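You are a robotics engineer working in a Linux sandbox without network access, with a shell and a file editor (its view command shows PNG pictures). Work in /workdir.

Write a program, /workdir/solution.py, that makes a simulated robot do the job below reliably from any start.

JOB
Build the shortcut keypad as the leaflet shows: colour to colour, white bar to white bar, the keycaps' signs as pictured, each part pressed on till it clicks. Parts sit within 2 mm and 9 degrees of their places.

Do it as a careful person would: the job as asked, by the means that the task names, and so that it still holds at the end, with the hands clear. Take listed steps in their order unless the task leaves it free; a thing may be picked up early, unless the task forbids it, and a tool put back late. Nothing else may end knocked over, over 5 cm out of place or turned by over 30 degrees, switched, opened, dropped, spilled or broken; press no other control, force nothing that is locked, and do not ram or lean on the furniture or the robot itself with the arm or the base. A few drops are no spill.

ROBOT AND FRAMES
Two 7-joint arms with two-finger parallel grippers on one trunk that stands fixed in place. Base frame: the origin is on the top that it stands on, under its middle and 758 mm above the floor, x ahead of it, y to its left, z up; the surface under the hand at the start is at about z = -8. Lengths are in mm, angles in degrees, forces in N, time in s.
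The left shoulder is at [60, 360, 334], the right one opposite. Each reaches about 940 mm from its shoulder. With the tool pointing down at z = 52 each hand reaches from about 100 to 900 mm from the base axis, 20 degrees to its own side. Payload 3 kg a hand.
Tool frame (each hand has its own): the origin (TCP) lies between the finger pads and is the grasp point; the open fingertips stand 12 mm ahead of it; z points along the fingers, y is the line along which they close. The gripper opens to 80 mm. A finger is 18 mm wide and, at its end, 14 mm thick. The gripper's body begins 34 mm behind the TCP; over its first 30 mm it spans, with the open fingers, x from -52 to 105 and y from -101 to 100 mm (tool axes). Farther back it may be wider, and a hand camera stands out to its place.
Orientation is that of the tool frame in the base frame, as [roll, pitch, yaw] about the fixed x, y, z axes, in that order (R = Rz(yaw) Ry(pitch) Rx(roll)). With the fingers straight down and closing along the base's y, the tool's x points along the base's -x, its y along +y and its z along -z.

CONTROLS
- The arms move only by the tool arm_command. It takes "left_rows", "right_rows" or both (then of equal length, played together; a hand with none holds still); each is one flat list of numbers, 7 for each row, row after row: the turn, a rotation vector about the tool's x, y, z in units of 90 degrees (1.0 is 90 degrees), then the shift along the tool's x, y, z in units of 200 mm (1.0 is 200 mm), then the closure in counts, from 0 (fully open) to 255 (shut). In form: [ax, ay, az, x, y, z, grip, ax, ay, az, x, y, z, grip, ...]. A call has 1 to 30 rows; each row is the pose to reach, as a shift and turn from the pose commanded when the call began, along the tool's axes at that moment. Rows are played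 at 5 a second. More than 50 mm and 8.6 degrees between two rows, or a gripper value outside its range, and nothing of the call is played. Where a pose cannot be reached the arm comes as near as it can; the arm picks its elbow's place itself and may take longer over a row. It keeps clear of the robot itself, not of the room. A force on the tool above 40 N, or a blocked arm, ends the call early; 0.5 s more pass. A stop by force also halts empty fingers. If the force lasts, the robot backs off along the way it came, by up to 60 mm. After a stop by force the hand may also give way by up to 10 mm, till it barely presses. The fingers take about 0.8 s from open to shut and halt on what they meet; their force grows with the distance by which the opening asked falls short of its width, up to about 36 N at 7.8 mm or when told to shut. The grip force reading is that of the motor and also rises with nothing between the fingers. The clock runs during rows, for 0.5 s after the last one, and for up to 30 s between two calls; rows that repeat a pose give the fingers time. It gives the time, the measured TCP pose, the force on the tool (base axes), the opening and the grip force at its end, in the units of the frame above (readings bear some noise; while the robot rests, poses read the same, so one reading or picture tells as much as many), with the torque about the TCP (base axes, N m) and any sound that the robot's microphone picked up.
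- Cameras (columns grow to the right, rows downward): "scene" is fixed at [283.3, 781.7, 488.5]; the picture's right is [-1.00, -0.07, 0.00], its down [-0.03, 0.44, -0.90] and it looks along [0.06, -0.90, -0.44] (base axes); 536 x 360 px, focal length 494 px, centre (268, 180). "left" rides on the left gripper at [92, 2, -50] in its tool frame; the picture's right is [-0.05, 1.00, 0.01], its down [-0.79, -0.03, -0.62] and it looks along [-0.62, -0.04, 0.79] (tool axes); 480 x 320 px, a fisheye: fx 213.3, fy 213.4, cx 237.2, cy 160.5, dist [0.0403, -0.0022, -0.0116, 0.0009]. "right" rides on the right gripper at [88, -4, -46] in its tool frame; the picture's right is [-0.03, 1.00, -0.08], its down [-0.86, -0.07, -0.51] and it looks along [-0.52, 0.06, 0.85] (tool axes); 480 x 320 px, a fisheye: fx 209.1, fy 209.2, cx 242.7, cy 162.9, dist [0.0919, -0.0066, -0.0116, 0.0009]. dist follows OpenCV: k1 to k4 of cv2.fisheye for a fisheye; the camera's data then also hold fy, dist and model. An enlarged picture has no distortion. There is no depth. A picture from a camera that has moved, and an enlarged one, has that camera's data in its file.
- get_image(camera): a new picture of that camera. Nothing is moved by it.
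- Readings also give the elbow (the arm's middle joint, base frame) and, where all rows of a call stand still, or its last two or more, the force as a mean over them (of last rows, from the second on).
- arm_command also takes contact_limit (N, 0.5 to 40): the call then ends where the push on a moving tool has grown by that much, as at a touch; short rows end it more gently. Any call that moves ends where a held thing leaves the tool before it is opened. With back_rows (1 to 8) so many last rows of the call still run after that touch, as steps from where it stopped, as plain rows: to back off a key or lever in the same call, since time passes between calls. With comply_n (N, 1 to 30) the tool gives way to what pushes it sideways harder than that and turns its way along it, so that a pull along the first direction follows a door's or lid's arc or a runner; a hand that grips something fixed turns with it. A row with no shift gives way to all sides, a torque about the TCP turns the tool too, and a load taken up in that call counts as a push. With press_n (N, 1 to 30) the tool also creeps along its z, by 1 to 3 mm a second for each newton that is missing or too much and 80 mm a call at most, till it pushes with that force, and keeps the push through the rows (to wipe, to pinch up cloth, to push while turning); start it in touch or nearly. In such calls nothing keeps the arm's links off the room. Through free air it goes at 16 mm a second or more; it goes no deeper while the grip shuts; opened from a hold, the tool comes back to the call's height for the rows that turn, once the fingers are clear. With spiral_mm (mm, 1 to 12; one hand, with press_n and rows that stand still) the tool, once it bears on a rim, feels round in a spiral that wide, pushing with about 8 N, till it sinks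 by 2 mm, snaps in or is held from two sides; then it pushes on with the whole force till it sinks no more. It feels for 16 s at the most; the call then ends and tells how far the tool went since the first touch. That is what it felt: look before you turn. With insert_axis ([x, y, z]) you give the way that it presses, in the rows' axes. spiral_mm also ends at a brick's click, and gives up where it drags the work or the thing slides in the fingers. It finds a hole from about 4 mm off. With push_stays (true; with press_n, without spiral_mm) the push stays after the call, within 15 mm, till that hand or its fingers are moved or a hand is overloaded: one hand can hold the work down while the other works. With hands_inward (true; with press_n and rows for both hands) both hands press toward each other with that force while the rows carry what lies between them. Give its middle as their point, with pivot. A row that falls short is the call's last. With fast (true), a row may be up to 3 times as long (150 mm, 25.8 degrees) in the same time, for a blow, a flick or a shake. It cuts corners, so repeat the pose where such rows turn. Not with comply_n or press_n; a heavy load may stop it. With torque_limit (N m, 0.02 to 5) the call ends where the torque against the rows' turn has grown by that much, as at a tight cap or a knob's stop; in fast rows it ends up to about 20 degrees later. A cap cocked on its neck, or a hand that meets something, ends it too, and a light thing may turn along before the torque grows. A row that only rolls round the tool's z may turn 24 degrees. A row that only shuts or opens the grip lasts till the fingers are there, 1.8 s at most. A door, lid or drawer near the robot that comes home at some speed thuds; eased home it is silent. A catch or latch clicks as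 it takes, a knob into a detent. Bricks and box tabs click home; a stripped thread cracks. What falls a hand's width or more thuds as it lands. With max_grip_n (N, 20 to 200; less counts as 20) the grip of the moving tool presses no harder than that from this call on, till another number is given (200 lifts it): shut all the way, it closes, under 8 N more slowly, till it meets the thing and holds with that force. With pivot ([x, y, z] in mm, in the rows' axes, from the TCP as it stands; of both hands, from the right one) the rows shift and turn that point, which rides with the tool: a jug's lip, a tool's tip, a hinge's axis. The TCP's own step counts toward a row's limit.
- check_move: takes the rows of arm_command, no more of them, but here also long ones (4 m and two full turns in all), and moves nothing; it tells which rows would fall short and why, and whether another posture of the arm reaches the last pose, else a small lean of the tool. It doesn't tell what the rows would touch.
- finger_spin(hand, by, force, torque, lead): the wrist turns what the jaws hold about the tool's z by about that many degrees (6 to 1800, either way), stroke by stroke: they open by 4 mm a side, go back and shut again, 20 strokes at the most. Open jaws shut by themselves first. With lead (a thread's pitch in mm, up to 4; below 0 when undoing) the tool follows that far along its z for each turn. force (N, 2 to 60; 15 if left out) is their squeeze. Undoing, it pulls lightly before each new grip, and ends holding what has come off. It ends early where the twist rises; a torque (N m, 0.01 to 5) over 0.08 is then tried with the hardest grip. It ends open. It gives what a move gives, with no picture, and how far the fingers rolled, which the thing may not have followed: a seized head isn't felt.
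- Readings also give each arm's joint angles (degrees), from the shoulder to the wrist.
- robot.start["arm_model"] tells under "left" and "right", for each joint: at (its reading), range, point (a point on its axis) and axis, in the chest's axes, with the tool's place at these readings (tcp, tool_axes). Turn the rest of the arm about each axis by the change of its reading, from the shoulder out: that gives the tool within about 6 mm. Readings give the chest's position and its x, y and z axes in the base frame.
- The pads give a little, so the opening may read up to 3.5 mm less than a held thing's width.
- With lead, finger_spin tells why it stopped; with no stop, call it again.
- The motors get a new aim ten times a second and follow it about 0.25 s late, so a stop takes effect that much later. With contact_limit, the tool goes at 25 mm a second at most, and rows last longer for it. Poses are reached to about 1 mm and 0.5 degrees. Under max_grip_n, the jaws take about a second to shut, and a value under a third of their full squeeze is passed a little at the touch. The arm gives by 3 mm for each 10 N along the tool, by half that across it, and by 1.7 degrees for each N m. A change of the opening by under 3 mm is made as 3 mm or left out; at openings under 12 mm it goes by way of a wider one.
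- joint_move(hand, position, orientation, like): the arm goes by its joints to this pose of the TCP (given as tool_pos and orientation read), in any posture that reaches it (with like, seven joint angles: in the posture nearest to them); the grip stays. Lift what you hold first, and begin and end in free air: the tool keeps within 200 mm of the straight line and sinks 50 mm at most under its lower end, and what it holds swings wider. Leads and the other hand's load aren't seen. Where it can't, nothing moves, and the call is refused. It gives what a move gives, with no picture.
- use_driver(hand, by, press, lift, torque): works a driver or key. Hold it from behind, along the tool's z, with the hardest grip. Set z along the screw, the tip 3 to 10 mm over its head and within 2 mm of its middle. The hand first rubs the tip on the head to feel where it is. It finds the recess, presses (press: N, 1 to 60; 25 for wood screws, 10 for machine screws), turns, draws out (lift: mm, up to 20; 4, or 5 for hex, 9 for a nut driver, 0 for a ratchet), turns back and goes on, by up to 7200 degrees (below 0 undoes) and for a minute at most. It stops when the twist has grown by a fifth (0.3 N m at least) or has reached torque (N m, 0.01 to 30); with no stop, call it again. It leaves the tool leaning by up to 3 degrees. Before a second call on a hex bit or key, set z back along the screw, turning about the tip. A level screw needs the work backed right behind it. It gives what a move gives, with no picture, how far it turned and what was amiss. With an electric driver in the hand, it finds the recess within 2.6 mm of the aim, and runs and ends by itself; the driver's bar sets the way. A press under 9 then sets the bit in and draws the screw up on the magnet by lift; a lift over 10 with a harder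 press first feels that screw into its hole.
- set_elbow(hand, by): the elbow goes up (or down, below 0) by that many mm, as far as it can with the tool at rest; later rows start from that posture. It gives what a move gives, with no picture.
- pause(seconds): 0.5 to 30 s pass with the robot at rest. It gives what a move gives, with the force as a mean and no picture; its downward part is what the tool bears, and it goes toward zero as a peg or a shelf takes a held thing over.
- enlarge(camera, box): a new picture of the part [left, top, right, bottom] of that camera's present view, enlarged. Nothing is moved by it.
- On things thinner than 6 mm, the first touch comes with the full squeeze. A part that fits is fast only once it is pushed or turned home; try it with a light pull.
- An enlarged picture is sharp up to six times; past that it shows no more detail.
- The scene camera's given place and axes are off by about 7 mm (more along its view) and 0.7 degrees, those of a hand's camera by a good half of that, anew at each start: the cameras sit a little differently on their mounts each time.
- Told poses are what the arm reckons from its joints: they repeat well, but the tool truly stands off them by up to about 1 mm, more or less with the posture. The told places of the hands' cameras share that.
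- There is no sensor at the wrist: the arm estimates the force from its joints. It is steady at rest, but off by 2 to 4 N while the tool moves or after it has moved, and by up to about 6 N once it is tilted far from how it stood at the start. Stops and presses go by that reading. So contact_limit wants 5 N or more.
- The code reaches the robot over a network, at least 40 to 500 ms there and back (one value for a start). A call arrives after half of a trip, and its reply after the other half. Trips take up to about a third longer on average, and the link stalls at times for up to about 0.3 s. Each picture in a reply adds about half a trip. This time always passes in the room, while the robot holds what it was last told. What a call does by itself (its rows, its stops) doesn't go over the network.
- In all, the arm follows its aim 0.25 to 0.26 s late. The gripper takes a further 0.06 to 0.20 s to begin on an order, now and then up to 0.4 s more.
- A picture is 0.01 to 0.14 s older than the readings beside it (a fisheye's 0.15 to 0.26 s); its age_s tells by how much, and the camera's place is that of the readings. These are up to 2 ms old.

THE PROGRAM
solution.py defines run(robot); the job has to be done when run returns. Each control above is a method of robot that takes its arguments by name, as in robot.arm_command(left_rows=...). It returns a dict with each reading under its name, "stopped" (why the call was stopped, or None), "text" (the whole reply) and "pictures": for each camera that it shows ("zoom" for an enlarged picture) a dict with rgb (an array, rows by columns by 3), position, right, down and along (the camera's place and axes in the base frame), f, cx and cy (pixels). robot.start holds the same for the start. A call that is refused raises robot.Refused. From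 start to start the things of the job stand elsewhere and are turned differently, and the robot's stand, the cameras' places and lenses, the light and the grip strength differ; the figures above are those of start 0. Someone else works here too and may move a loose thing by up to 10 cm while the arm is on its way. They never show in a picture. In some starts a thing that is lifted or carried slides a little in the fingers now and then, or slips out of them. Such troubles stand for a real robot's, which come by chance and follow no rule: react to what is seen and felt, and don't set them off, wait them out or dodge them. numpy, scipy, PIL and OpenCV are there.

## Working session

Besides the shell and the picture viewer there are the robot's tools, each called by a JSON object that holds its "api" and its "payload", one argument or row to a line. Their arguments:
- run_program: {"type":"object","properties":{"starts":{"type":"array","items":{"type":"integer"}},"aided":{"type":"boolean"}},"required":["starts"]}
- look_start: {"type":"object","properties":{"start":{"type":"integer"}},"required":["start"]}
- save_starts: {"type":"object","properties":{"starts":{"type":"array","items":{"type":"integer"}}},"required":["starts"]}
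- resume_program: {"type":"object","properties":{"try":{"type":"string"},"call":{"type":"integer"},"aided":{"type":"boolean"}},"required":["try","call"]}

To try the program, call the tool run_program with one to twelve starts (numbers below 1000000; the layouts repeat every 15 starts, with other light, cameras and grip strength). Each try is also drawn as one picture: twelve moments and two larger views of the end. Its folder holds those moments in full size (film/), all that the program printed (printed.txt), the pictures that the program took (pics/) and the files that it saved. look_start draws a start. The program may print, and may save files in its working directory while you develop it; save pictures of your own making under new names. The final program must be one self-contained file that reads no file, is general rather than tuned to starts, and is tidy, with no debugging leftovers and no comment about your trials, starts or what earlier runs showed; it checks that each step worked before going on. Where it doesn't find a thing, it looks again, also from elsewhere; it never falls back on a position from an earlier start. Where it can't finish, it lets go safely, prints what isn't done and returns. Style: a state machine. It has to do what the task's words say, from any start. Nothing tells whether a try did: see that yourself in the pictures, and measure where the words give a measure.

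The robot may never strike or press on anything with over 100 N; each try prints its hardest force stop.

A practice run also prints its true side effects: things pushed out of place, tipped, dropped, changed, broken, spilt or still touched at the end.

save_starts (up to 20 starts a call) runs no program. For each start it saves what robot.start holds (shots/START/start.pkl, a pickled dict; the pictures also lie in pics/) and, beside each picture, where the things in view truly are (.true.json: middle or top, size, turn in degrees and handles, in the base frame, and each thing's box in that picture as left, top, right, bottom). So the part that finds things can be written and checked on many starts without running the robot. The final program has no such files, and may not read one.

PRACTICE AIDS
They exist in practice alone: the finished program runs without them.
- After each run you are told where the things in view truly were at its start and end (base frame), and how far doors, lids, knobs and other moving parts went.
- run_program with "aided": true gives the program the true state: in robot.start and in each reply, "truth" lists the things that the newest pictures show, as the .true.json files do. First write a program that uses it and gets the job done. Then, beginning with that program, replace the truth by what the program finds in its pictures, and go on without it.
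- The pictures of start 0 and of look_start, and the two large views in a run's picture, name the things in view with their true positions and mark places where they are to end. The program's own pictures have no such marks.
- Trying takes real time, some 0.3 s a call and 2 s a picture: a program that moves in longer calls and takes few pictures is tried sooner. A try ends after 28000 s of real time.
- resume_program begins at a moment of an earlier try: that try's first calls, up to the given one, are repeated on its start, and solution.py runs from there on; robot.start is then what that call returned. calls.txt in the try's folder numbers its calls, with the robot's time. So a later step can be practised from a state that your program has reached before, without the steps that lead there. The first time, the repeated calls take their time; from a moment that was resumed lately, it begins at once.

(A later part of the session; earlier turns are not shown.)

```bash
cd /workdir && sed -n 1,290p src/i_job.py
```

```text
# ---------------------------------------------------------------- the state machine

PATIENCE = 40
NUDGES = (0, 0.8, -0.8, 0)
SLIDES = (0, 0, 35, -35)
TOUCH = 8


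class Job:
    """Each state is a method that checks its own work and gives the next state; a Trouble leads to recover."""

    def __init__(self, robot):
        self.robot = robot
        self.arms = [Arm(robot, side) for side in ("left", "right")]
        self.bench = Bench()
        self.planner = Planner(self.bench, self.arms)
        self.plan = self.held = self.gripped = None
        self.attempt = []
        self.mapped = False
        self.rounds = self.looks = self.probes = self.pushes = self.surveys = self.slides = 0

    def run(self):
        state = self.park
        while state:
            try:
                state = state()
            except (Trouble, self.robot.Refused) as trouble:
                print(f"Setback in {state.__name__}: {trouble}")
                self.rounds += 1
                state = None if state == self.finish else self.recover if self.rounds <= PATIENCE else self.finish
        missing = [part.name for part in self.bench.parts if not part.seated]
        print("Not fitted: " + ", ".join(missing) if missing else "The keypad is built.")

    # Helpers

    def route(self, goal):
        """A way to the goal with the fingers, and what they hold, above all the parts."""
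        below = apply(self.held, self.plan.part.shape.corners)[:, 2].max() if self.arm.holding else FINGERTIP
        return self.planner.route(self.arm, goal, 450 if self.arm.pose[2, 3] > 600 else self.bench.level + HEADROOM + below)

    def relax(self):
        """Eases the arm as far as the hand has room to sway."""
        hand_room, start = self.planner.hand_room, self.arm.pose
        floor, enough = min(lowest(start), self.bench.level + HEADROOM + 20) - 4, min(hand_room(start), 30) - 4
        self.arm.relax(lambda tool: lowest(tool) > floor and hand_room(tool) > enough)

    def move(self, goal):
        stations = self.route(goal)
        if not stations:
            raise Trouble("no way leads there")
        self.arm.go(*stations)
        self.relax()

    def view_from(self, goals):
        """Travels to the first of these high poses that is free and in reach; tells whether there was one."""
        routes = (self.route(goal) for goal in goals if self.planner.hand_room(goal) > 20 and self.arm.reaches(goal))
        stations = next(filter(None, routes), None)
        if stations:
            self.arm.go(*stations, slack=45)
            self.relax()
        return bool(stations)

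    def loosen(self):
        """If the arm is cramped, takes the empty hand to where it can be eased."""
        arm = self.arm
        if arm.cramped:
            above = at_height(arm.pose, max(arm.pose[2, 3], self.bench.level + 95))
            places = [arm.handy(place) for place in (above[:3, 3], self.bench.hub())]
            self.view_from(frame((*(place - above[:2, 3]), higher)) @ above for higher in (0, 100) for place in places)

    def use(self, arm):
        """Makes this arm the working one and parks the other."""
        self.arms[arm is self.arms[0]].park()
        self.arm = arm

    def overlook(self, target, distance, heading, tilt):
        """Takes the camera to look at the target from high up, as nearly so as the arm can."""
        if not self.arm.holding:
            self.loosen()
            self.arm.opening = 80
        choices = itertools.product((0, 25, -25), (0, 50, 100), (0, 12), (0, 60, -80))
        if not self.view_from(self.arm.aimed(target + (ahead, 0, 0), distance + farther, heading + turn, tilt + lean)
                              for turn, ahead, lean, farther in choices):
            raise Trouble("no view from above is in reach")

    def withdraw(self):
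        """Takes the hand high over the work, or as near to that as is handy."""
        self.overlook(np.r_[self.arm.handy(self.bench.hub()), self.bench.level], 380, 0, 28)

    def close_up(self, part, margin):
        return self.arm.look(around(self.bench.centre(part), norm(part.extent) / 2 + margin))

    def spot_case(self, tops):
        """Checks the likeliest places for the case in enlarged pictures."""
        bench = self.bench
        for _, guess in sorted((case for top in tops for case in top.cases()), key=lambda case: -case[0])[:5]:
            view = self.arm.look(around(guess[:3, 3], 85))
            pose, agreement = bench.find_case(view, guess, 22, range(-27, 28, 3))
            if agreement > SURE:
                bench.place_case(upright(view.on_level(view.project(pose[:3, 3]), bench.level), yaw_of(pose)))
                return True
        return False

    def spot_parts(self, wanted, overview):
        """Checks the likeliest places for these parts in enlarged pictures; gives (part, merit, pose)."""
        bench, views, sightings = self.bench, [], []
        top, strays = TopView(overview, bench.level + 12), len(wanted) < 4
        taken = [overview.on_level(overview.project(bench.centre(part)), bench.level + 12)
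                 for part in bench.parts if part.found and not part.seated]
        for part in wanted:
            spots = [(score - bench.doubt(part, pose[:3, 3]), pose[:3, 3]) for score, pose in top.parts(part)
                     if all(norm(pose[:3, 3] - other) > 10 for other in taken)]
            for score, spot in sorted(spots, key=lambda spot: -spot[0])[:4 if part.colour and not strays else 8]:
                view = next((v for v in views if v.shows(v.project(around(spot, part.extent[0]))).all()), None)
                if view is None:
                    view = self.arm.look(around(spot + np.clip(top.places.mean((0, 1)) - spot, -35, 35), 80))
                    views.append(view)
                guess = frame((*spot[:2], bench.floors()[0]))
                pose, agreement = bench.find_loose(view, part, guess, part.extent[0] / 2 + 2, strays)
                merit = agreement + (score - bench.doubt(part, spot)) / 2
                if merit > SURE:
                    sightings.append((part, merit, pose))
                if strays and part.colour and min(merit, agreement) > CLEAR:
                    break
        return sightings

    def track_held(self):
        """Measures how the part sits in the fingers; unless it has slid, the grip's height counts too."""
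        bench, part = self.bench, self.plan.part
        view = self.close_up(part, 6)
        pose, agreement = bench.find_held(view, part, self.held)
        if agreement < SURE * (0.7 if alike(pose, view.tool @ self.held, 1.2, 3) else 1):
            raise Trouble(f"the {part.name} is not seen in the fingers")
        sunk = (view.tool @ self.gripped - pose)[2, 3]
        part.pose = bench.levelled(view, part, pose, 0.6 * sunk * (abs(sunk) < 1))
        self.held = inv(view.tool) @ part.pose

    def case_view(self):
        """A picture of the part and of the case's marks near its seat."""
        bench, part = self.bench, self.plan.part
        marks = bench.case.shape.table[:, :3]
        marks = bench.points(bench.case.pose, marks[norm(marks - part.seat, axis=1) < (85 if part.round else 60)])
        return self.arm.look(np.vstack([marks, around(bench.centre(part), 20)]))

    def goal(self):
        """The tool's pose once the held part is where the plan wants it."""
        plan = self.plan
        return (spun(self.bench.seat(plan.part), plan.yaw) if plan.rest is None else plan.rest) @ inv(self.held)

    def let_go(self):
        part = self.plan.part
        part.pose, self.gripped = self.arm.pose @ self.held, None
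        self.arm.ease()
        self.arm.open(self.planner.finger_room(part, part.pose, inv(self.held))[0])
        self.lift()

    def lift(self):
        """Rises clear of the parts, and out of a steep lean, in which the wrist is near its end."""
        pose, z = self.arm.pose, self.bench.level + HEADROOM + FINGERTIP + 8
        if pose[2, 3] < z and tilt_of(pose @ DOWN) > 2 * LEAN:
            pose = tool_pose(pose[:3, 3], yaw_of(pose @ DOWN))
        self.arm.go(at_height(pose, max(pose[2, 3], z)), step=12, slack=10)

    # States

    def park(self):
        for arm in self.arms[::-1]:
            arm.park()
        return self.choose

    def choose(self):
        """Picks the next thing to do."""
        bench = self.bench
        part = next((part for part in bench.parts if not part.seated), None)
        self.rounds += 1
        if part is None or self.rounds > PATIENCE:
            return self.finish
        if not bench.case.found:
            return self.scout if bench.case.pose is None else self.find_case
        if not self.mapped:
            return self.map_room
        if not self.arm.mount.calibrated:
            return self.calibrate
        if not bench.touched:
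            return self.touch
        if self.slides < len(SLIDES) and norm(self.planner.case_shift()) > 8:
            self.plan = self.planner.case_handle(self.arm)
            if self.plan.cost < 10:
                return self.slide_case
        if not part.found:
            return self.survey
        self.plan = self.planner.best(part, self.arm)
        if self.plan.cost > UNSAFE:
            bench.give_up_place(part)
            self.planner.mishaps, self.mapped = [], self.rounds < PATIENCE / 2
            raise Trouble(f"there is no safe way to take the {part.name}")
        return self.approach if self.plan.arm is self.arm else self.change_arm

    def scout(self):
        """Looks over the whole desk for the case and the cluster of parts, and picks the arm for them."""
        bench = self.bench
        for side, x, y in ((0, 290, 80), (1, 290, -80), (0, 380, 200), (1, 380, -200)):
            self.use(self.arms[side])
            self.arm.go(self.arm.aimed(np.array([x, y, 0]), 540, 0, 32))
            self.arm.relax()
            tops = [TopView(self.arm.look(disc(230, bench.level, x, across)), bench.level) for across in (-330, 0, 330)]
            if not self.spot_case(tops):
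                continue
            spots = []
            for part in bench.parts[1:7]:
                seen = [spot for top in tops for spot in top.parts(part) if not alike(spot[1], bench.case.pose, 75, 180)]
                spots += sorted(seen, key=lambda spot: -spot[0])[:5]
            cluster = densest(spots, bench.centre(bench.case))
            for part in bench.parts:
                part.pose, part.expected = frame(cluster), cluster
            work = np.vstack([disc(100, 0, *cluster[:2])] + [bench.seat(part)[:3, 3] for part in bench.parts])
            self.use(min(self.arms, key=lambda arm: max(map(strain, arm.radius(work))) - arm.radius(work).min() / 1000))
            return self.choose
        print("The case was not found.")
        return self.finish

    def map_room(self):
        """Finds the tall things that the hand has to keep off."""
        bench, views = self.bench, []
        target = bench.hub() + (120, -30, 0)
        for offset in ((30, 70, 0), (80, 0, 0), (30, -70, 0), (-10, 10, 0)):
            self.overlook(target + offset, 470, 0, 12)
            views.append(self.arm.look(oblong(440, 620, bench.level, target[0] + 60, target[1])))
        points = stereo_points(views)
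        points = points[(points[:, 2] > bench.level + 34) & np.all([arm.radius(points) > 150 for arm in self.arms], 0)]
        points = points[cKDTree(points).query_ball_point(points, 8, return_length=True) >= 4]
        bench.room, self.mapped = np.unique(np.rint(points / 8), axis=0) * 8, True
        return self.choose

    def find_case(self):
        """Looks for the case around its last place."""
        bench = self.bench
        self.surveys += 1
        centre = bench.centre(bench.case)
        self.overlook((centre + bench.hub()) / 2, 400, (0, 35, -35)[self.surveys % 3], 26)
        if not self.spot_case([TopView(self.arm.look(around(centre, 220)), bench.level)]):
            raise Trouble("the case is not in view")
        return self.carry if self.arm.holding else self.choose

    def calibrate(self):
        """Views the case from all round, which shows how the camera truly sits and how large the kit is."""
        arm, bench, sightings = self.arm, self.bench, []
        easy = bearing(bench.case.pose[:2, 3] - arm.shoulder) + arm.easy_heading
        arm.opening = 80
        for turn, tilt, distance in ((-120, 0, 250), (-70, 0, 150), (-20, 25, 270), (25, 15, 160), (75, 0, 150), (120, 0, 220)):
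            if not self.view_from(arm.aimed(bench.case.pose[:3, 3], away, easy + turn, lean)
                                  for away, lean in ((distance, tilt), (150, 0), (250, 0), (330, 15))):
                continue
            view = arm.look(bench.points(bench.case.pose, 1.2 * MARKS))
            pose, agreement = bench.find_case(view, bench.case.pose, 15, (0, -2.5, 2.5))
            if agreement > SURE:
                sightings.append((view, bench.seen(view, pose)))
                bench.place_case(pose)
        bench.case.found = False
        if len(sightings) < 4:
            raise Trouble("the case was seen from too few sides")
        bench.calibrate(arm.mount, sightings)
        return self.choose

    def touch(self):
        """Feels the height of the case's top, which the pictures don't tell well."""
        arm, bench = self.arm, self.bench
        spots = bench.points(bench.case.pose, [(x, -18, CASE_TOP[0, 2]) for x in (-15, 15, 45)]) + (0, 0, FINGERTIP)
        goal = min((tool_pose(spot, heading) for spot in spots for heading in range(0, 360, 30)),
                   key=lambda tool: self.planner.reach_cost(arm, tool))
        self.attempt = [Mishap(arm, goal, 40, 6)]
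        arm.open(0)
        self.move(raised(goal, 10))
        unloaded = arm.force[2]
        for _ in range(12):
            before = arm.pose[2, 3]
            arm.rise(-2, step=0.4)
            if arm.force[2] > unloaded + 3 and arm.pose[2, 3] > before - 0.7:
                bench.correct_height(arm.mount, arm.pose[2, 3] - goal[2, 3])
                bench.touched = True
                self.lift()
                return self.choose
        bench.case.found = False
        raise Trouble("the case's top was not felt")

    def slide_case(self):
        """Draws the case to where all its seats can be reached; if something is in the way, aslant the next time."""
```

```bash
cd /workdir && sed -n 290,530p src/i_job.py; cat sub.py mk.sh x6.py
```

```text
        """Draws the case to where all its seats can be reached; if something is in the way, aslant the next time."""
        arm, bench, plan = self.arm, self.bench, self.plan
        shift = apply(upright((0, 0, 1), SLIDES[self.slides]), self.planner.case_shift())
        self.slides += 1
        arm.opening = opening = self.planner.finger_room(plan.part, bench.seat(plan.part), plan.grasp)[0]
        self.move(at_height(bench.seat(plan.part) @ plan.grasp, bench.level + HEADROOM + FINGERTIP))
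        goal = raised(bench.seat(plan.part) @ plan.grasp, -5 * (not plan.part.seated))
        if arm.rise(goal[2, 3] - arm.pose[2, 3], contact_limit=TOUCH):
            raise Trouble("the way down to the case is blocked")
        arm.open(0)
        start = arm.pose
        arm.play(arm.path(frame(shift) @ start, frame(shift) @ start, step=4), contact_limit=12)
        bench.place_case(frame((*(arm.pose - start)[:2, 3], 0)) @ bench.case.pose)
        bench.case.found = False
        arm.open(opening)
        self.lift()
        return self.choose

    def survey(self):
        """Looks from above for the parts whose places aren't known, from another side each time; at last for all anew."""
        bench, sightings = self.bench, []
        anew = self.surveys >= 6 or not len(self.planner.tray)
        lost = [part for part in bench.parts if not part.seated and (anew or not part.found)]
        bench.share_out(lost, sightings)
        for _ in range(3):
            wanted = [part for part in lost if not part.found]
            if not wanted or lost[0].found and not anew:
                break
            centre = np.r_[wanted[0].expected[:2], bench.level]
            self.overlook(centre, 380, (0, 35, -35)[self.surveys % 3], 28)
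            overview = self.arm.look(disc(170 + 30 * (self.surveys % 4), bench.level, *centre[:2]))
            sightings += self.spot_parts(wanted, overview)
            bench.share_out(lost, sightings)
            self.surveys += 1
        if not len(self.planner.tray):
            if sum(part.found for part in bench.parts) < 10:
                bench.share_out(lost, [])
                raise Trouble("most parts are not in view")
            bench.find_board(overview)
            self.planner.lay_out_tray()
        return self.choose

    def change_arm(self):
        self.withdraw()
        self.use(self.plan.arm)
        self.withdraw()
        return self.choose

    def approach(self):
        """Measures the part from above and again from right over it."""
        arm, bench, part, grasp = self.arm, self.bench, self.plan.part, self.plan.grasp
        self.held, self.probes, self.pushes = inv(grasp), 0, 0
        looks, self.looks = self.looks + 1, 0
        self.attempt = [Mishap(arm, part.pose @ grasp, 6, 6), Mishap(arm, part.pose @ grasp, 180, 1)]
        self.loosen()
        arm.opening, planned = self.planner.finger_room(part, part.pose, grasp)[0], part.pose
        for far in (True, False):
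            goal = at_height(part.pose @ grasp, bench.level + HEADROOM + FINGERTIP)
            if not far:
                self.move(goal)
            elif not self.view_from(raised(goal, 50) @ frame((-ahead, 0, 0)) for ahead in (50, 25, 0)):
                self.move(goal)
            view = self.close_up(part, 22 if far else 4)
            pose, agreement = bench.find_loose(view, part, part.pose, 18 if far else 3)
            confirmed = alike(pose, planned, 5, 12)
            if agreement < (SURE if confirmed or looks < 3 else CLEAR):
                bench.give_up_place(part)
                raise Trouble(f"the {part.name} is not where it was")
            part.pose, part.expected = pose, pose[:3, 3]
            if not confirmed:
                self.looks = looks
                return self.choose
        if alike(pose, bench.seat(part), 15, 180):
            bench.track_case(self.case_view(), 10)
        return self.grip if bench.stand_off(view, part, pose) is None else self.check

    def grip(self):
        arm, part, grasp = self.arm, self.plan.part, self.plan.grasp
        goal, opening = part.pose @ grasp, arm.opening
        if not self.route(self.goal()):
            self.attempt = [Mishap(arm, self.goal(), 6, 6), Mishap(arm, goal, 6, 2)]
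            raise Trouble(f"the {part.name} can't be carried there with this grasp")
        self.attempt = [Mishap(arm, goal, 6, 3), Mishap(arm, self.goal(), 20, 1.5)]
        arm.centre(goal, 0.6)
        arm.rise(goal[2, 3] - arm.pose[2, 3], contact_limit=TOUCH)
        if arm.pose[2, 3] > goal[2, 3] + 1.5:
            self.attempt = [Mishap(arm, spun(goal, turn), 26, 4) for turn in (0, 180)]
            raise Trouble(f"the way down to the {part.name} is blocked")
        arm.grip(self.planner.width(part, grasp))
        if part.tipped and not arm.holding:
            arm.grip(part.extent.min())
        if not arm.holding:
            arm.open(opening)
            if part.tipped:
                self.bench.give_up_place(part)
            raise Trouble(f"the fingers missed the {part.name}")
        self.held = self.gripped = inv(arm.pose) @ part.pose
        self.lift()
        return self.carry if self.plan.rest is None else self.set_down

    def carry(self):
        """Takes the part high over its seat and makes sure of it and of the case."""
        arm, part = self.arm, self.plan.part
        self.move(raised(self.goal(), HEADROOM - part.seat[2]))
        if not arm.holding:
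            raise Trouble(f"the {part.name} has left the fingers")
        part.pose = arm.pose @ self.held
        self.bench.track_case(self.case_view(), 6)
        self.track_held()
        if not alike(self.held, inv(self.plan.grasp), 7, 20):
            raise Trouble(f"the {part.name} has slid too far")
        return self.align

    def align(self):
        """Lines the part up just over its seat; after a miss, a little nearer or farther, which pictures tell least."""
        arm, part = self.arm, self.plan.part
        for _ in range(3):
            goal = raised(self.goal(), part.travel + 1.6)
            arm.go(at_height(goal, max(arm.pose[2, 3], goal[2, 3])), goal, step=10)
            part.pose = arm.pose @ self.held
            self.bench.track_case(self.case_view(), 3)
            self.track_held()
            if alike(raised(self.goal(), part.travel + 1.6), arm.pose, 1.5, 2):
                aim = frame((self.goal() @ self.held - part.pose)[:3, 3]) @ arm.pose
                arm.centre(aim @ frame((NUDGES[self.probes], 0, 0)), 0.25)
                return self.insert
        raise Trouble(f"the {part.name} does not stay in line")

    def insert(self):
        """Lowers the part lightly into its seat; the last try feels round for the way in."""
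        arm, part = self.arm, self.plan.part
        seated, arm.clicked = self.goal()[2, 3], False
        self.probes += 1
        last = self.probes == len(NUDGES)
        arm.rise(seated + part.travel - 4 - arm.pose[2, 3])
        if last and arm.pose[2, 3] > seated + part.entry:
            arm.feel()
        if arm.clicked or arm.pose[2, 3] < seated + part.entry:
            return self.press
        arm.ease()
        arm.rise(2)
        if last or not arm.holding:
            raise Trouble(f"the {part.name} does not go in")
        return self.align

    def press(self):
        """Presses the part on, with the hardest grip where its shape bears that."""
        arm = self.arm
        if self.plan.part.kind != "keycap":
            arm.opening = 0
        arm.press(24, self.goal()[2, 3] - 1.2)
        arm.ease()
        self.let_go()
        return self.check

    def check(self):
        """Sees whether the part sits."""
        bench, part = self.bench, self.plan.part
        part.pose, part.expected = bench.seat(part), bench.seat(part)[:3, 3]
        bench.track_case(self.case_view(), 8)
        view = self.close_up(part, 7)
        fits = [bench.settle(view, part, raised(bench.seat(part), height), (2, 2, 2, 0.1, 0.1, 3), (0.7, 0.5, 0.4, 0.4))
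                for height in np.arange(0, part.travel, 0.8)]
        pose, agreement = max(fits, key=lambda fit: fit[1])
        height = bench.stand_off(view, part, pose)
        if agreement < (0.9 if self.arm.clicked else 1.2) * SURE or height is None:
            raise Trouble(f"the {part.name} is not seen on its seat")
        part.pose = raised(bench.seat(part), height)
        if height > (0.9 if self.arm.clicked else 0.5 if self.pushes else -9):
            return self.push
        part.seated, part.pose = True, bench.seat(part)
        self.rounds = self.surveys = 0
        self.planner.mishaps, self.attempt, bench.decoys = [], [], []
        return self.choose

    def push(self):
        """Presses on the part's top with the shut fingers, with the other tip each time."""
        arm, bench, part = self.arm, self.bench, self.plan.part
        self.pushes += 1
        if self.pushes > 3:
            raise Trouble(f"the {part.name} does not click")
        top = bench.points(at_height(bench.seat(part), part.pose[2, 3]), (0, 0, part.shape.table[:, 2].max()))
        tips = apply(arm.pose, [(np.clip(-40 * arm.pose[2, 0], -7.5, 7.5), side * (-1) ** self.pushes, FINGERTIP) for side in (4, -4)])
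        goal = min((frame(top - tip) @ arm.pose for tip in tips), key=lambda tool: max(self.planner.reach_cost(arm, tool), 3))
        arm.opening = 0
        arm.go(arm.pose, raised(goal, 8))
        arm.open(0)
        arm.clicked = False
        arm.rise(-10)
        arm.press(34, arm.pose[2, 3] - part.travel)
        arm.ease()
        self.lift()
        arm.open(30)
        return self.check

    def set_down(self):
        """Leaves the held part at the plan's resting place."""
        arm, goal = self.arm, self.goal()
        self.attempt = [Mishap(arm, goal, 20, 4)]
        self.move(raised(goal, 16))
        arm.rise(-16.3, contact_limit=TOUCH)
        if arm.pose[2, 3] > goal[2, 3] + 5:
            raise Trouble(f"something lies under the {self.plan.part.name}")
        self.let_go()
        return self.choose

    def recover(self):
        """Gets the hand clear and empty."""
        arm, plan = self.arm, self.plan
        if self.bench.case.pose is None:
            return self.park
        self.planner.mishaps, self.attempt = self.planner.mishaps + self.attempt, []
        self.lift()
        if arm.holding:
            if not self.bench.case.found and self.rounds < PATIENCE / 2:
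                return self.find_case
            self.plan = self.planner.resting(arm, plan.part, inv(self.held), self.planner.free_spots(plan.part))
            return self.set_down
        if self.gripped is not None:
            plan.part.expected, plan.part.found, self.gripped = arm.pose[:3, 3], False, None
        return self.choose

    def finish(self):
        """Lets go of anything held and takes the hand well clear."""
        arm = self.arm
        if arm.holding:
            arm.rise(self.bench.level - 20 - arm.pose[2, 3], contact_limit=TOUCH)
            arm.open(arm.gap + 8)
        arm.rise(max(self.bench.level + 110 - arm.pose[2, 3], 0), step=20)
        if self.bench.case.pose is not None:
            self.withdraw()


def run(robot):
    Job(robot).run()
def sub(f,a,b):
    s=open(f).read(); assert s.count(a)==1,(f,a,s.count(a)); open(f,'w').write(s.replace(a,b))
def between(f,a,b,new):
    s=open(f).read(); assert s.count(a)==1,(f,a,s.count(a)); i=s.index(a); j=s.index(b,i+1) if b else len(s); open(f,'w').write(s[:i]+new+s[j:])
#!/bin/sh
cd /workdir; if [ "$1" = final ]; then cat src/[a-z]_*.py > solution.py; else cat src/[a-z]_*.py dev.py $1 > solution.py; fi; python -m py_compile solution.py && wc -l solution.py
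PATIENCE=22
_D=dict(done=set(),rng=None)
@_wrap(Job,'carry')
def _(old,self):
    b,arm,part=self.bench,self.arm,self.plan.part; i=b.parts.index(part)
    if _D['rng'] is None: _D['rng']=np.random.default_rng(int(abs(b.case.pose[0,3])*100))
    rng=_D['rng']
    if i in _D['done'] or rng.random()>(.3 if i<7 else .45): _D['done'].add(i); return old(self)
    _D['done'].add(i)
    place=arm.pose[:3,3]+rng.uniform(0.1,1)*(self.goal()-arm.pose)[:3,3]
    goal=tool_pose((*place[:2],b.level+62),yaw_of(arm.pose@DOWN),rng.uniform(25,62))
    if not self.route(goal): return old(self)
    self.move(goal); arm.open(arm.gap+12); arm.play([arm.pose]*3); arm.go(tool_pose(goal[:3,3],yaw_of(goal@DOWN)),slack=20)
    _G['brief'].append('DROP '+part.name)
    raise Trouble('dropped '+part.name)
@_wrap(Job,'finish')
def _(old,self):
    part=next((p for p in self.bench.parts if not p.seated),None)
    if part is None or self.arm.holding: return old(self)
    print('GAVE UP',part.name); self.rounds=self.surveys=0; self.planner.mishaps=[]
    for p in self.bench.parts:
        if p is part or part.kind=='switch' and p.colour==part.colour: p.seated=True; p.found=False
    return self.choose
_old_getattr=_Spy.__getattr__
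def _ga(s,n):
    f=_old_getattr(s,n)
    def g(**k):
        r=f(**k)
        if r.get('truth'): _D['truth']=r['truth']
        return r
    return g
_Spy.__getattr__=_ga
_rec0=_rec
def _rec(self,view,thing,guess,r,what):
    _rec0(self,view,thing,guess,r,what)
    c=[t for t in _D.get('truth',[]) if t['name'].replace('key switch','switch').replace('volume ','')==thing.name]
    if c:
        m=self.points(r[0],thing.middle); t=min(c,key=lambda t:norm(m-t['centre'])); _p('      TRUTH tilt',t['tilt'],'err',(m-t['centre']).round(1))
```

```bash
cd /workdir && cat src/f_arm.py src/c_kit.py
```

```text
# ---------------------------------------------------------------- arms

DOWN = np.diag([-1.0, 1.0, -1.0, 1.0])
FINGERTIP = 12.0
WRIST = 207.0
STIFFNESS = 3.3


def tool_pose(position, heading, tilt=0.0):
    """Fingers down, the camera looking toward heading; a tilt turns its look further down."""
    return upright(position, heading) @ frame(turn=(0, tilt, 0)) @ DOWN


class Trouble(Exception):
    """A step did not work out."""


class Linkage:
    """An arm's joints: where they put the tool, and which postures leave it free to move on."""

    SPARE = np.array([30, 20, 30, 7, 30, 15, 25])

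    def __init__(self, model, chest):
        self.axes, self.points, self.zero = np.array(model["axis"]), np.add(model["point"], chest), np.array(model["at"])
        self.low, self.high = np.transpose(model["range"])
        self.tool = frame(np.add(model["tcp"], chest))
        self.tool[:3, :3] = np.transpose(model["tool_axes"])

    def place(self, joints):
        pose = np.eye(4)
        for axis, point, angle in zip(self.axes, self.points, joints - self.zero):
            pose = pose @ frame(point, axis * angle) @ frame(-point)
        return pose @ self.tool

    def cramps(self, joints):
        """How near each joint is to its end, how far the upper arm is wound round and how far it leans aside."""
        nearness = np.maximum(1 - np.minimum(joints - self.low, self.high - joints) / self.SPARE, 0)
        return np.r_[3 * nearness ** 2, joints[2] / 70, joints[1] * np.sin(np.radians(joints[2])) / 20]

    def eased(self, tool, seed, pull):
        """The easiest posture for this pose of the tool; the stronger the pull, the nearer it stays to the seed."""
        def misfit(joints):
            error = inv(tool) @ self.place(joints)
            return np.r_[error[:3, 3] / 2, turn_of(error), self.cramps(joints), pull * (joints - seed)]

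        return least_squares(misfit, seed, max_nfev=30).x

    def easier(self, joints, free):
        """A clearly easier posture for the same pose, if there is one on whose way the tool sways only where it is free."""
        tool, cramp = self.place(joints), norm(self.cramps(joints))
        if cramp < 0.6:
            return None
        outward = self.axes[0, 2] * bearing(tool[:3, 3] - self.points[0])
        postures = [self.eased(tool, np.r_[outward, 10, 0, 150, side, 30, joints[6]], 0) for side in (-30, 30)]
        postures += [self.eased(tool, joints, pull) for pull in (0.004, 0.012, 0.03, 0.06)]
        postures = [posture for posture in postures if norm(self.cramps(posture)) < cramp - 0.3]
        postures.sort(key=lambda posture: norm(self.cramps(posture)) + norm(posture - joints) / 500)
        return next((posture for posture in postures if all(free(self.place(way)) for way in np.linspace(joints, posture, 7))), None)


class Arm:
    def __init__(self, robot, side):
        self.robot, self.side = robot, side
        self.reading = robot.start
        self.linkage = Linkage(robot.start["arm_model"][side], robot.start["chest position"])
        self.root = self.linkage.points[0]
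        self.shoulder = self.root[:2]
        self.wrist_sense = np.sign(self.linkage.axes[6, 2])
        self.easy_heading = (self.linkage.low[6] + self.linkage.high[6]) / 2 * self.wrist_sense
        self.lens = robot.start["pictures"][side]
        self.mount = Mount(inv(self.pose) @ camera_pose(self.lens))
        self.opening = self.gap
        self.clicked = self.holding = False

    @property
    def pose(self):
        pose = frame(self.reading[self.side + "_tool_pos"])
        pose[:3, :3] = Rotation.from_euler("xyz", self.reading[self.side + "_orientation"], degrees=True).as_matrix()
        return pose

    @property
    def gap(self):
        return self.reading[self.side + "_finger_gap"]

    @property
    def joints(self):
        return np.array(self.reading[self.side + "_joint angles"], float)

    @property
    def cramped(self):
        return norm(self.linkage.cramps(self.joints)) > 1.3

    @property
    def force(self):
        return np.array(self.reading[self.side + "_wrist_force"])

    def radius(self, point):
        return norm(point[..., :2] - self.shoulder, axis=-1)

    def handy(self, point):
        """The nearest place (x, y) over which the hand can rise and turn freely."""
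        return self.shoulder + unit(point[:2] - self.shoulder) * np.clip(self.radius(point), 350, 600)

    def slack(self, tool):
        """By how much (mm) this pose lies within reach, neither too near the shoulder nor too far from it."""
        x, y, z = apply(inv(tool), self.root) + (0, 0, WRIST)
        return min(norm((x, y, z * (2.2 if z < 0 else 1.5))) - 280, 660 - np.hypot(np.hypot(x, y) - 88, z))

    def twist(self, pose):
        """How far the wrist is turned from the middle of its range at this pose."""
        return wrap(yaw_of(pose @ DOWN) - bearing(pose[:2, 3] - self.shoulder) - self.easy_heading)

    def path(self, *stations, step=35.0, turn=8.0):
        """Poses from here through the stations, within the wrist's range and clear of the arm's own foot."""
        twist = self.joints[6] * self.wrist_sense - self.easy_heading
        ends, poses = [], []
        for pose in (self.pose,) + stations:
            change = wrap(self.twist(pose) - twist)
            twist = self.twist(pose) if ends and abs(change) > 20 else twist + change
            heading = bearing(pose[:2, 3] - self.shoulder) + self.easy_heading + twist
            ends.append(np.r_[pose[:3, 3], heading, turn_of(upright((0, 0, 0), -heading) @ pose @ DOWN)])
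        for start, end in zip(ends, ends[1:]):
            span = end - start
            count = int(max(norm(span[:3]) / step, norm(span[3:]) / turn)) + 1
            closest = min(self.radius(start), self.radius(end), 300)
            for now in start + np.outer(np.arange(1, count + 1) / count, span):
                now[:2] = self.shoulder + unit(now[:2] - self.shoulder) * max(self.radius(now), closest)
                poses.append(upright(now[:3], now[3]) @ frame(turn=now[4:]) @ DOWN)
        return poses

    def rows(self, poses):
        back, closure = inv(self.pose), round(255 * (1 - np.clip(self.opening, 0, 80) / 80))
        numbers, last = [], np.zeros(3)
        for step in back @ np.array(poses):
            turn = turn_of(step)
            last = min(turn, turn - 360 * unit(turn), key=lambda either: norm(either - last))
            numbers += [float(v) for v in (*last / 90, *step[:3, 3] / 200, closure)]
        return {self.side + "_rows": numbers}

    def note(self, reading):
        self.reading = reading
        self.clicked |= any(word in str(reading.get("heard")) for word in ("snap", "click"))
        self.holding &= self.gap > self.opening + 0.5 and "left the tool" not in str(reading["stopped"])

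    def play(self, poses, **options):
        """Plays the poses as rows; gives the reason if they were stopped."""
        for first in range(0, len(poses) - 1, 29):
            self.note(self.robot.arm_command(**self.rows(poses[first:first + 30]), **options))
            if self.reading["stopped"]:
                break
        return self.reading["stopped"]

    def reaches(self, *stations):
        """Whether the arm can pass through these poses from where it is."""
        poses = self.path(*stations)
        try:
            return "short" not in self.robot.check_move(**self.rows(poses[::-(len(poses) // 30 + 1)][::-1]))["text"]
        except self.robot.Refused:
            return False

    def go(self, *stations, step=35.0, slack=4):
        """Moves through free air by way of these poses and settles at the last, within slack mm and degrees."""
        goal = stations[-1]
        for way in (stations, (goal,)):
            stopped = self.play(self.path(*way, goal, step=step))
            if stopped:
                raise Trouble(stopped)
            if alike(self.pose, goal, slack, slack):
                return
            if not alike(self.pose, goal, 20, 10):
                break
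        raise Trouble("the arm fell short of its pose")

    def relax(self, free=lambda tool: True):
        """Eases the posture with the tool in place, as rows wind the arm up and stall at the ends of its joints."""
        for _ in range(4):
            before = self.joints
            offset = self.pose @ inv(self.linkage.place(before))
            like = self.linkage.easier(before, lambda tool: free(offset @ tool))
            if like is None:
                break
            with suppress(self.robot.Refused):
                self.note(self.robot.joint_move(hand=self.side, position=self.reading[self.side + "_tool_pos"],
                                                orientation=self.reading[self.side + "_orientation"], like=like.tolist()))
            if norm(self.joints - like) > norm(before - like) / 2:
                break

    def centre(self, goal, tolerance):
        """Brings the tool right over the goal by little hops, as the motors ignore smaller moves."""
        for _ in range(3):
            if norm((self.pose - goal)[:2, 3]) < tolerance:
                break
            over = at_height(goal, self.pose[2, 3])
            self.go(raised(over, 2), over)

    def rise(self, by, step=None, give=False, **options):
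        """Goes up (or down) in short rows, giving way to a push from the side if told so; gives the reason of a stop."""
        aside = 0.1 * max(norm(self.force[:2]) - 3, 0) * unit(self.force[:2]) * give
        end = frame((*aside, by)) @ self.pose
        return self.play(self.path(end, end, step=step or max(1.0, abs(by) / 8)), **options)

    def feel(self):
        """Feels round for the way in, and pushes in lightly."""
        self.play([self.pose] * 6, press_n=12, spiral_mm=2, insert_axis=[float(v) for v in -self.pose[2, :3]])

    def press(self, force, lowest):
        """Pushes straight down, harder by steps, till something clicks or this force or height is reached."""
        for _ in range(11):
            missing = force - self.force[2]
            if self.clicked or missing < 2 or self.pose[2, 3] < lowest:
                break
            if self.rise(-np.clip(missing, 4, 7) / STIFFNESS, give=True):
                break

    def ease(self):
        """Takes the push off."""
        for _ in range(3):
            if self.force[2] > 5:
                self.rise((self.force[2] - 1) / STIFFNESS)

    def open(self, opening):
        self.opening, self.holding = opening, False
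        self.play([self.pose] * 2)

    def grip(self, width):
        """Closes no further than a firm hold takes, so that nothing is squeezed out of the fingers."""
        self.open(0.79 * width)
        self.holding = self.opening + 0.8 < self.gap < width + 2

    def look(self, points):
        """An enlarged picture that shows these points."""
        local = apply(inv(self.pose @ self.mount.true), points)
        local[:, 2] = np.maximum(local[:, 2], 0.5 * norm(local[:, :2], axis=1))
        lens, size = self.lens, np.array(self.lens["rgb"].shape[1::-1])
        matrix = np.array([[lens["f"], 0, lens["cx"]], [0, lens["fy"], lens["cy"]], [0, 0, 1]])
        pixels = cv2.fisheye.projectPoints(local[None], np.zeros(3), np.zeros(3), matrix,
                                           np.array(lens["dist"], float))[0][0]
        low = np.clip(pixels.min(0), 0, size - 40)
        high = np.clip(pixels.max(0), low + 40, size)
        reply = self.robot.enlarge(camera=self.side, box=[int(v) for v in (*low, *high)])
        return View(reply["pictures"]["zoom"], self.mount, self.gap)

    def aimed(self, target, distance, heading, tilt):
        """The tool pose at which the camera looks at the target from this distance."""
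        camera = tool_pose((0, 0, 0), heading, tilt) @ self.mount.true
        return tool_pose(target - camera[:3, 3] - distance * camera[:3, 2], heading, tilt)

    def park(self):
        """Goes high over the shoulder, out of the other arm's way."""
        parked = tool_pose((self.shoulder[0] + 150, self.shoulder[1], 700), 0)
        if not alike(self.pose, parked, 60, 60):
            high = tool_pose((*self.handy(self.pose[:3, 3]), 520), yaw_of(self.pose @ DOWN))
            for station in (high, parked):
                self.go(station, slack=100)
                self.relax()


# ---------------------------------------------------------------- the kit
# Sizes are nominal (mm); the kit's true size is measured. The case's frame lies in its printed marks, on the
# green socket, with x toward the knobs. A part's frame lies in its foot and is parallel to it once the part sits.

SOCKETS = {"yellow": (31.0, 0.0), "green": (0.0, 0.0), "red": (-31.0, 0.0),
           "purple": (31.0, -40.68), "orange": (0.0, -40.68), "blue": (-31.0, -40.68)}
SLOT = (0.0, 39.6)
SHAFTS = ((72.66, 25.18), (72.66, -31.01))
FLOORS = (3.6, -0.3, -20.3, 10.1)  # the parts' board, the case's top, the desk, a seated switch's top
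TIPPED = 8
LYING_TILTS = {"display": (39, 90, 180), "switch": (77, 90, 136), "keycap": (98.5, 180), "knob": (88,)}
LEANING_TILTS = (20, 42, 64, 115, 160)
MARKS = oblong(92, 114, 0, 0, 1)
CASE_TOP = oblong(144.9, 119.6, -0.3, 21.4, -4.09)
CASE_WALLS = np.vstack([flanks(CASE_TOP), *(disc(3, 12, *xy, 8) for xy in SHAFTS)])
BOARD_TOP = oblong(230.7, 163.7, 0)
BOARD_WALLS = flanks(BOARD_TOP - (0, 0, 1.5))


def board_shape():
    shape = Shape(5.0)
    shape.solid([BOARD_TOP - (0, 0, 24), BOARD_TOP], edges=False)
    shape.mark(BOARD_TOP)
    return shape


def case_shape():
    shape = Shape(3.1)
    for colour, (x, y) in SOCKETS.items():
        shape.mark(oblong(22.75, 22.75, 0, x, y), (colour, "dark"))
        shape.mark(oblong(17.93, 17.93, 0, x, y), ("dark", colour))
        shape.mark(oblong(8.8, 2.8, 0, x, y + 14.05), ("white", "dark"))
    shape.mark(oblong(15.6, 2.8, 0, 0, 52.79), ("white", "dark"))
    shape.solid([CASE_TOP - (0, 0, 20), CASE_TOP], edges=False)
    for x, y in SHAFTS:
        shape.solid([disc(3.2, z, x, y, 8) for z in (-0.3, 12.56)], edges=False)
    return shape


def switch_shape(colour):
    shape = Shape(1.37)
    shape.solid([oblong(15.19, 15.19, 4.7), oblong(15.19, 15.19, 9.71), oblong(11.95, 11.95, 11.29)], (colour,))
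    shape.solid([oblong(5.88, 5.88, 11.29), oblong(5.88, 5.88, 14.26), oblong(4.44, 4.44, 14.94)], creases=True)
    shape.plug([oblong(11.6, 11.6, 0), oblong(13.59, 13.59, 1.2), oblong(13.59, 13.59, 4.7)])
    shape.mark(oblong(11.95, 11.95, 11.29))
    shape.mark(cross(3.81, 0.91, 15.1), ("black", colour))
    shape.mark(oblong(8.76, 2.4, 11.45, 0, 4.64), ("white", colour))
    shape.mark(apply(frame((0, 7.7, 7.42), (-90, 0, 0)), oblong(8.9, 3.55, 0)), ("white", colour))
    return shape


def cap_shape(colour):
    shape, z = Shape(1.27), 11.11
    shape.solid([oblong(15.36, 15.36, 0.44), oblong(12.47, 12.47, 10.02)], (colour,), 1.0)
    signs = {"red": [oblong(5.89, 5.89, z)], "green": [np.array([[-2.17, -2.99, z], [2.81, 0, z], [-2.17, 2.99, z]])],
             "yellow": [oblong(2.07, 6.34, z, x) for x in (-1.93, 1.93)], "blue": [oblong(7.82, 2.0, z)],
             "orange": [cross(7.85, 2.04, z)], "purple": [disc(3.22, z, sides=20)]}
    for sign in signs[colour]:
        shape.mark(sign, ("white", colour))
    shape.mark(oblong(6.2, 6.2, 0.2)[::-1])
    return shape


def knob_shape():
    shape = Shape(1.5)
    shape.solid([disc(10.2, 0), disc(10.2, 14.71), disc(9.37, 15.52)], creases=True)
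    shape.mark(disc(3.05, 0, sides=16)[::-1], ("black", "dark"))
    return shape


def display_shape():
    shape = Shape(1.63)
    shape.solid([oblong(39.47, 18.33, z) for z in (6.77, 13.93)], None, 0.5, True)
    shape.plug([oblong(21.0, 3.6, 0), oblong(23.0, 5.6, 1.2), oblong(23.0, 5.6, 6.3)])
    shape.mark(oblong(15.52, 2.77, 14.8, 0, 6.98), ("white", "dark"))
    shape.mark(oblong(34.92, 12.21, 14.8, 0, -1.73))
    return shape


def finger_shape(gap):
    shape = Shape(1.0)
    for side in (-1, 1):
        pad = [oblong(20, 15, z, 0, side * (gap / 2 + 7)) for z in (12.5, -6)]
        shape.solid(pad, edges=False)
        shape.solid([pad[1], oblong(26, 24, -36, 0, side * (gap / 2 + 30))], edges=False)
    return shape


class Thing:
    """Something with an edge model; pose is where it was last seen, found whether that still holds."""

    def __init__(self, name, shape):
        self.name, self.shape = name, shape
        self.extent = np.ptp(shape.corners, axis=0)
        self.middle = shape.corners.min(0) + self.extent / 2
        self.pose = None
        self.found = self.round = False


class Part(Thing):
    """seat: its foot's place in the case's frame; period: the turn after which it looks the same;
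    hold: the fingertips' height over its foot; tip: how far past its middle a leaning pad's lower corner lies;
    travel: how far it goes in from the first possible touch; entry: how far, once it is surely past the rim."""

    def __init__(self, kind, colour, shape, seat, period, hold, tip, travel):
        super().__init__(f"{colour} {kind}" if colour else kind, shape)
        self.kind, self.colour = kind, colour
        self.seat, self.period, self.hold, self.tip = np.array(seat), period, hold, tip
        self.travel, self.entry = travel, 0.88 * travel - 0.8
        self.round = period < 90
        self.seated = False
        girth = norm(shape.corners[:, :2], axis=1)
        self.waist = shape.corners[girth > girth.max() - 0.1].mean(0)
        self.expected = None
        self.lying, self.leaning = self.attitudes(LYING_TILTS[kind]), self.attitudes(LEANING_TILTS)

    def attitudes(self, tilts):
        """The ways in which the part can be turned at these tilts."""
        return [upright((0, 0, 0), yaw) @ spun(frame(turn=(tilt, 0, 0)), roll) for tilt in tilts
                for roll in range(0, self.period if tilt < 180 else 1, 90) for yaw in range(0, 360, 12)]

    @property
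    def tipped(self):
        return tilt_of(self.pose) > TIPPED


def leaflet_steps():
    """The parts in the leaflet's order: display, switches and keycaps row by row, knobs."""
    periods = {"green": 360, "yellow": 180, "blue": 180}
    return ([Part("display", None, display_shape(), (*SLOT, -6.1), 360, 7.6, 7.5, 5.8)]
            + [Part("switch", c, switch_shape(c), (*xy, -4.9), 360, 6.4, 5, 4.6) for c, xy in SOCKETS.items()]
            + [Part("keycap", c, cap_shape(c), (*xy, 6.8), periods.get(c, 90), 1.2, 0.8, 3.5) for c, xy in SOCKETS.items()]
            + [Part("knob", None, knob_shape(), (*xy, 2.45), 30, 7.0, 8.8, 10.3) for xy in SHAFTS])
```

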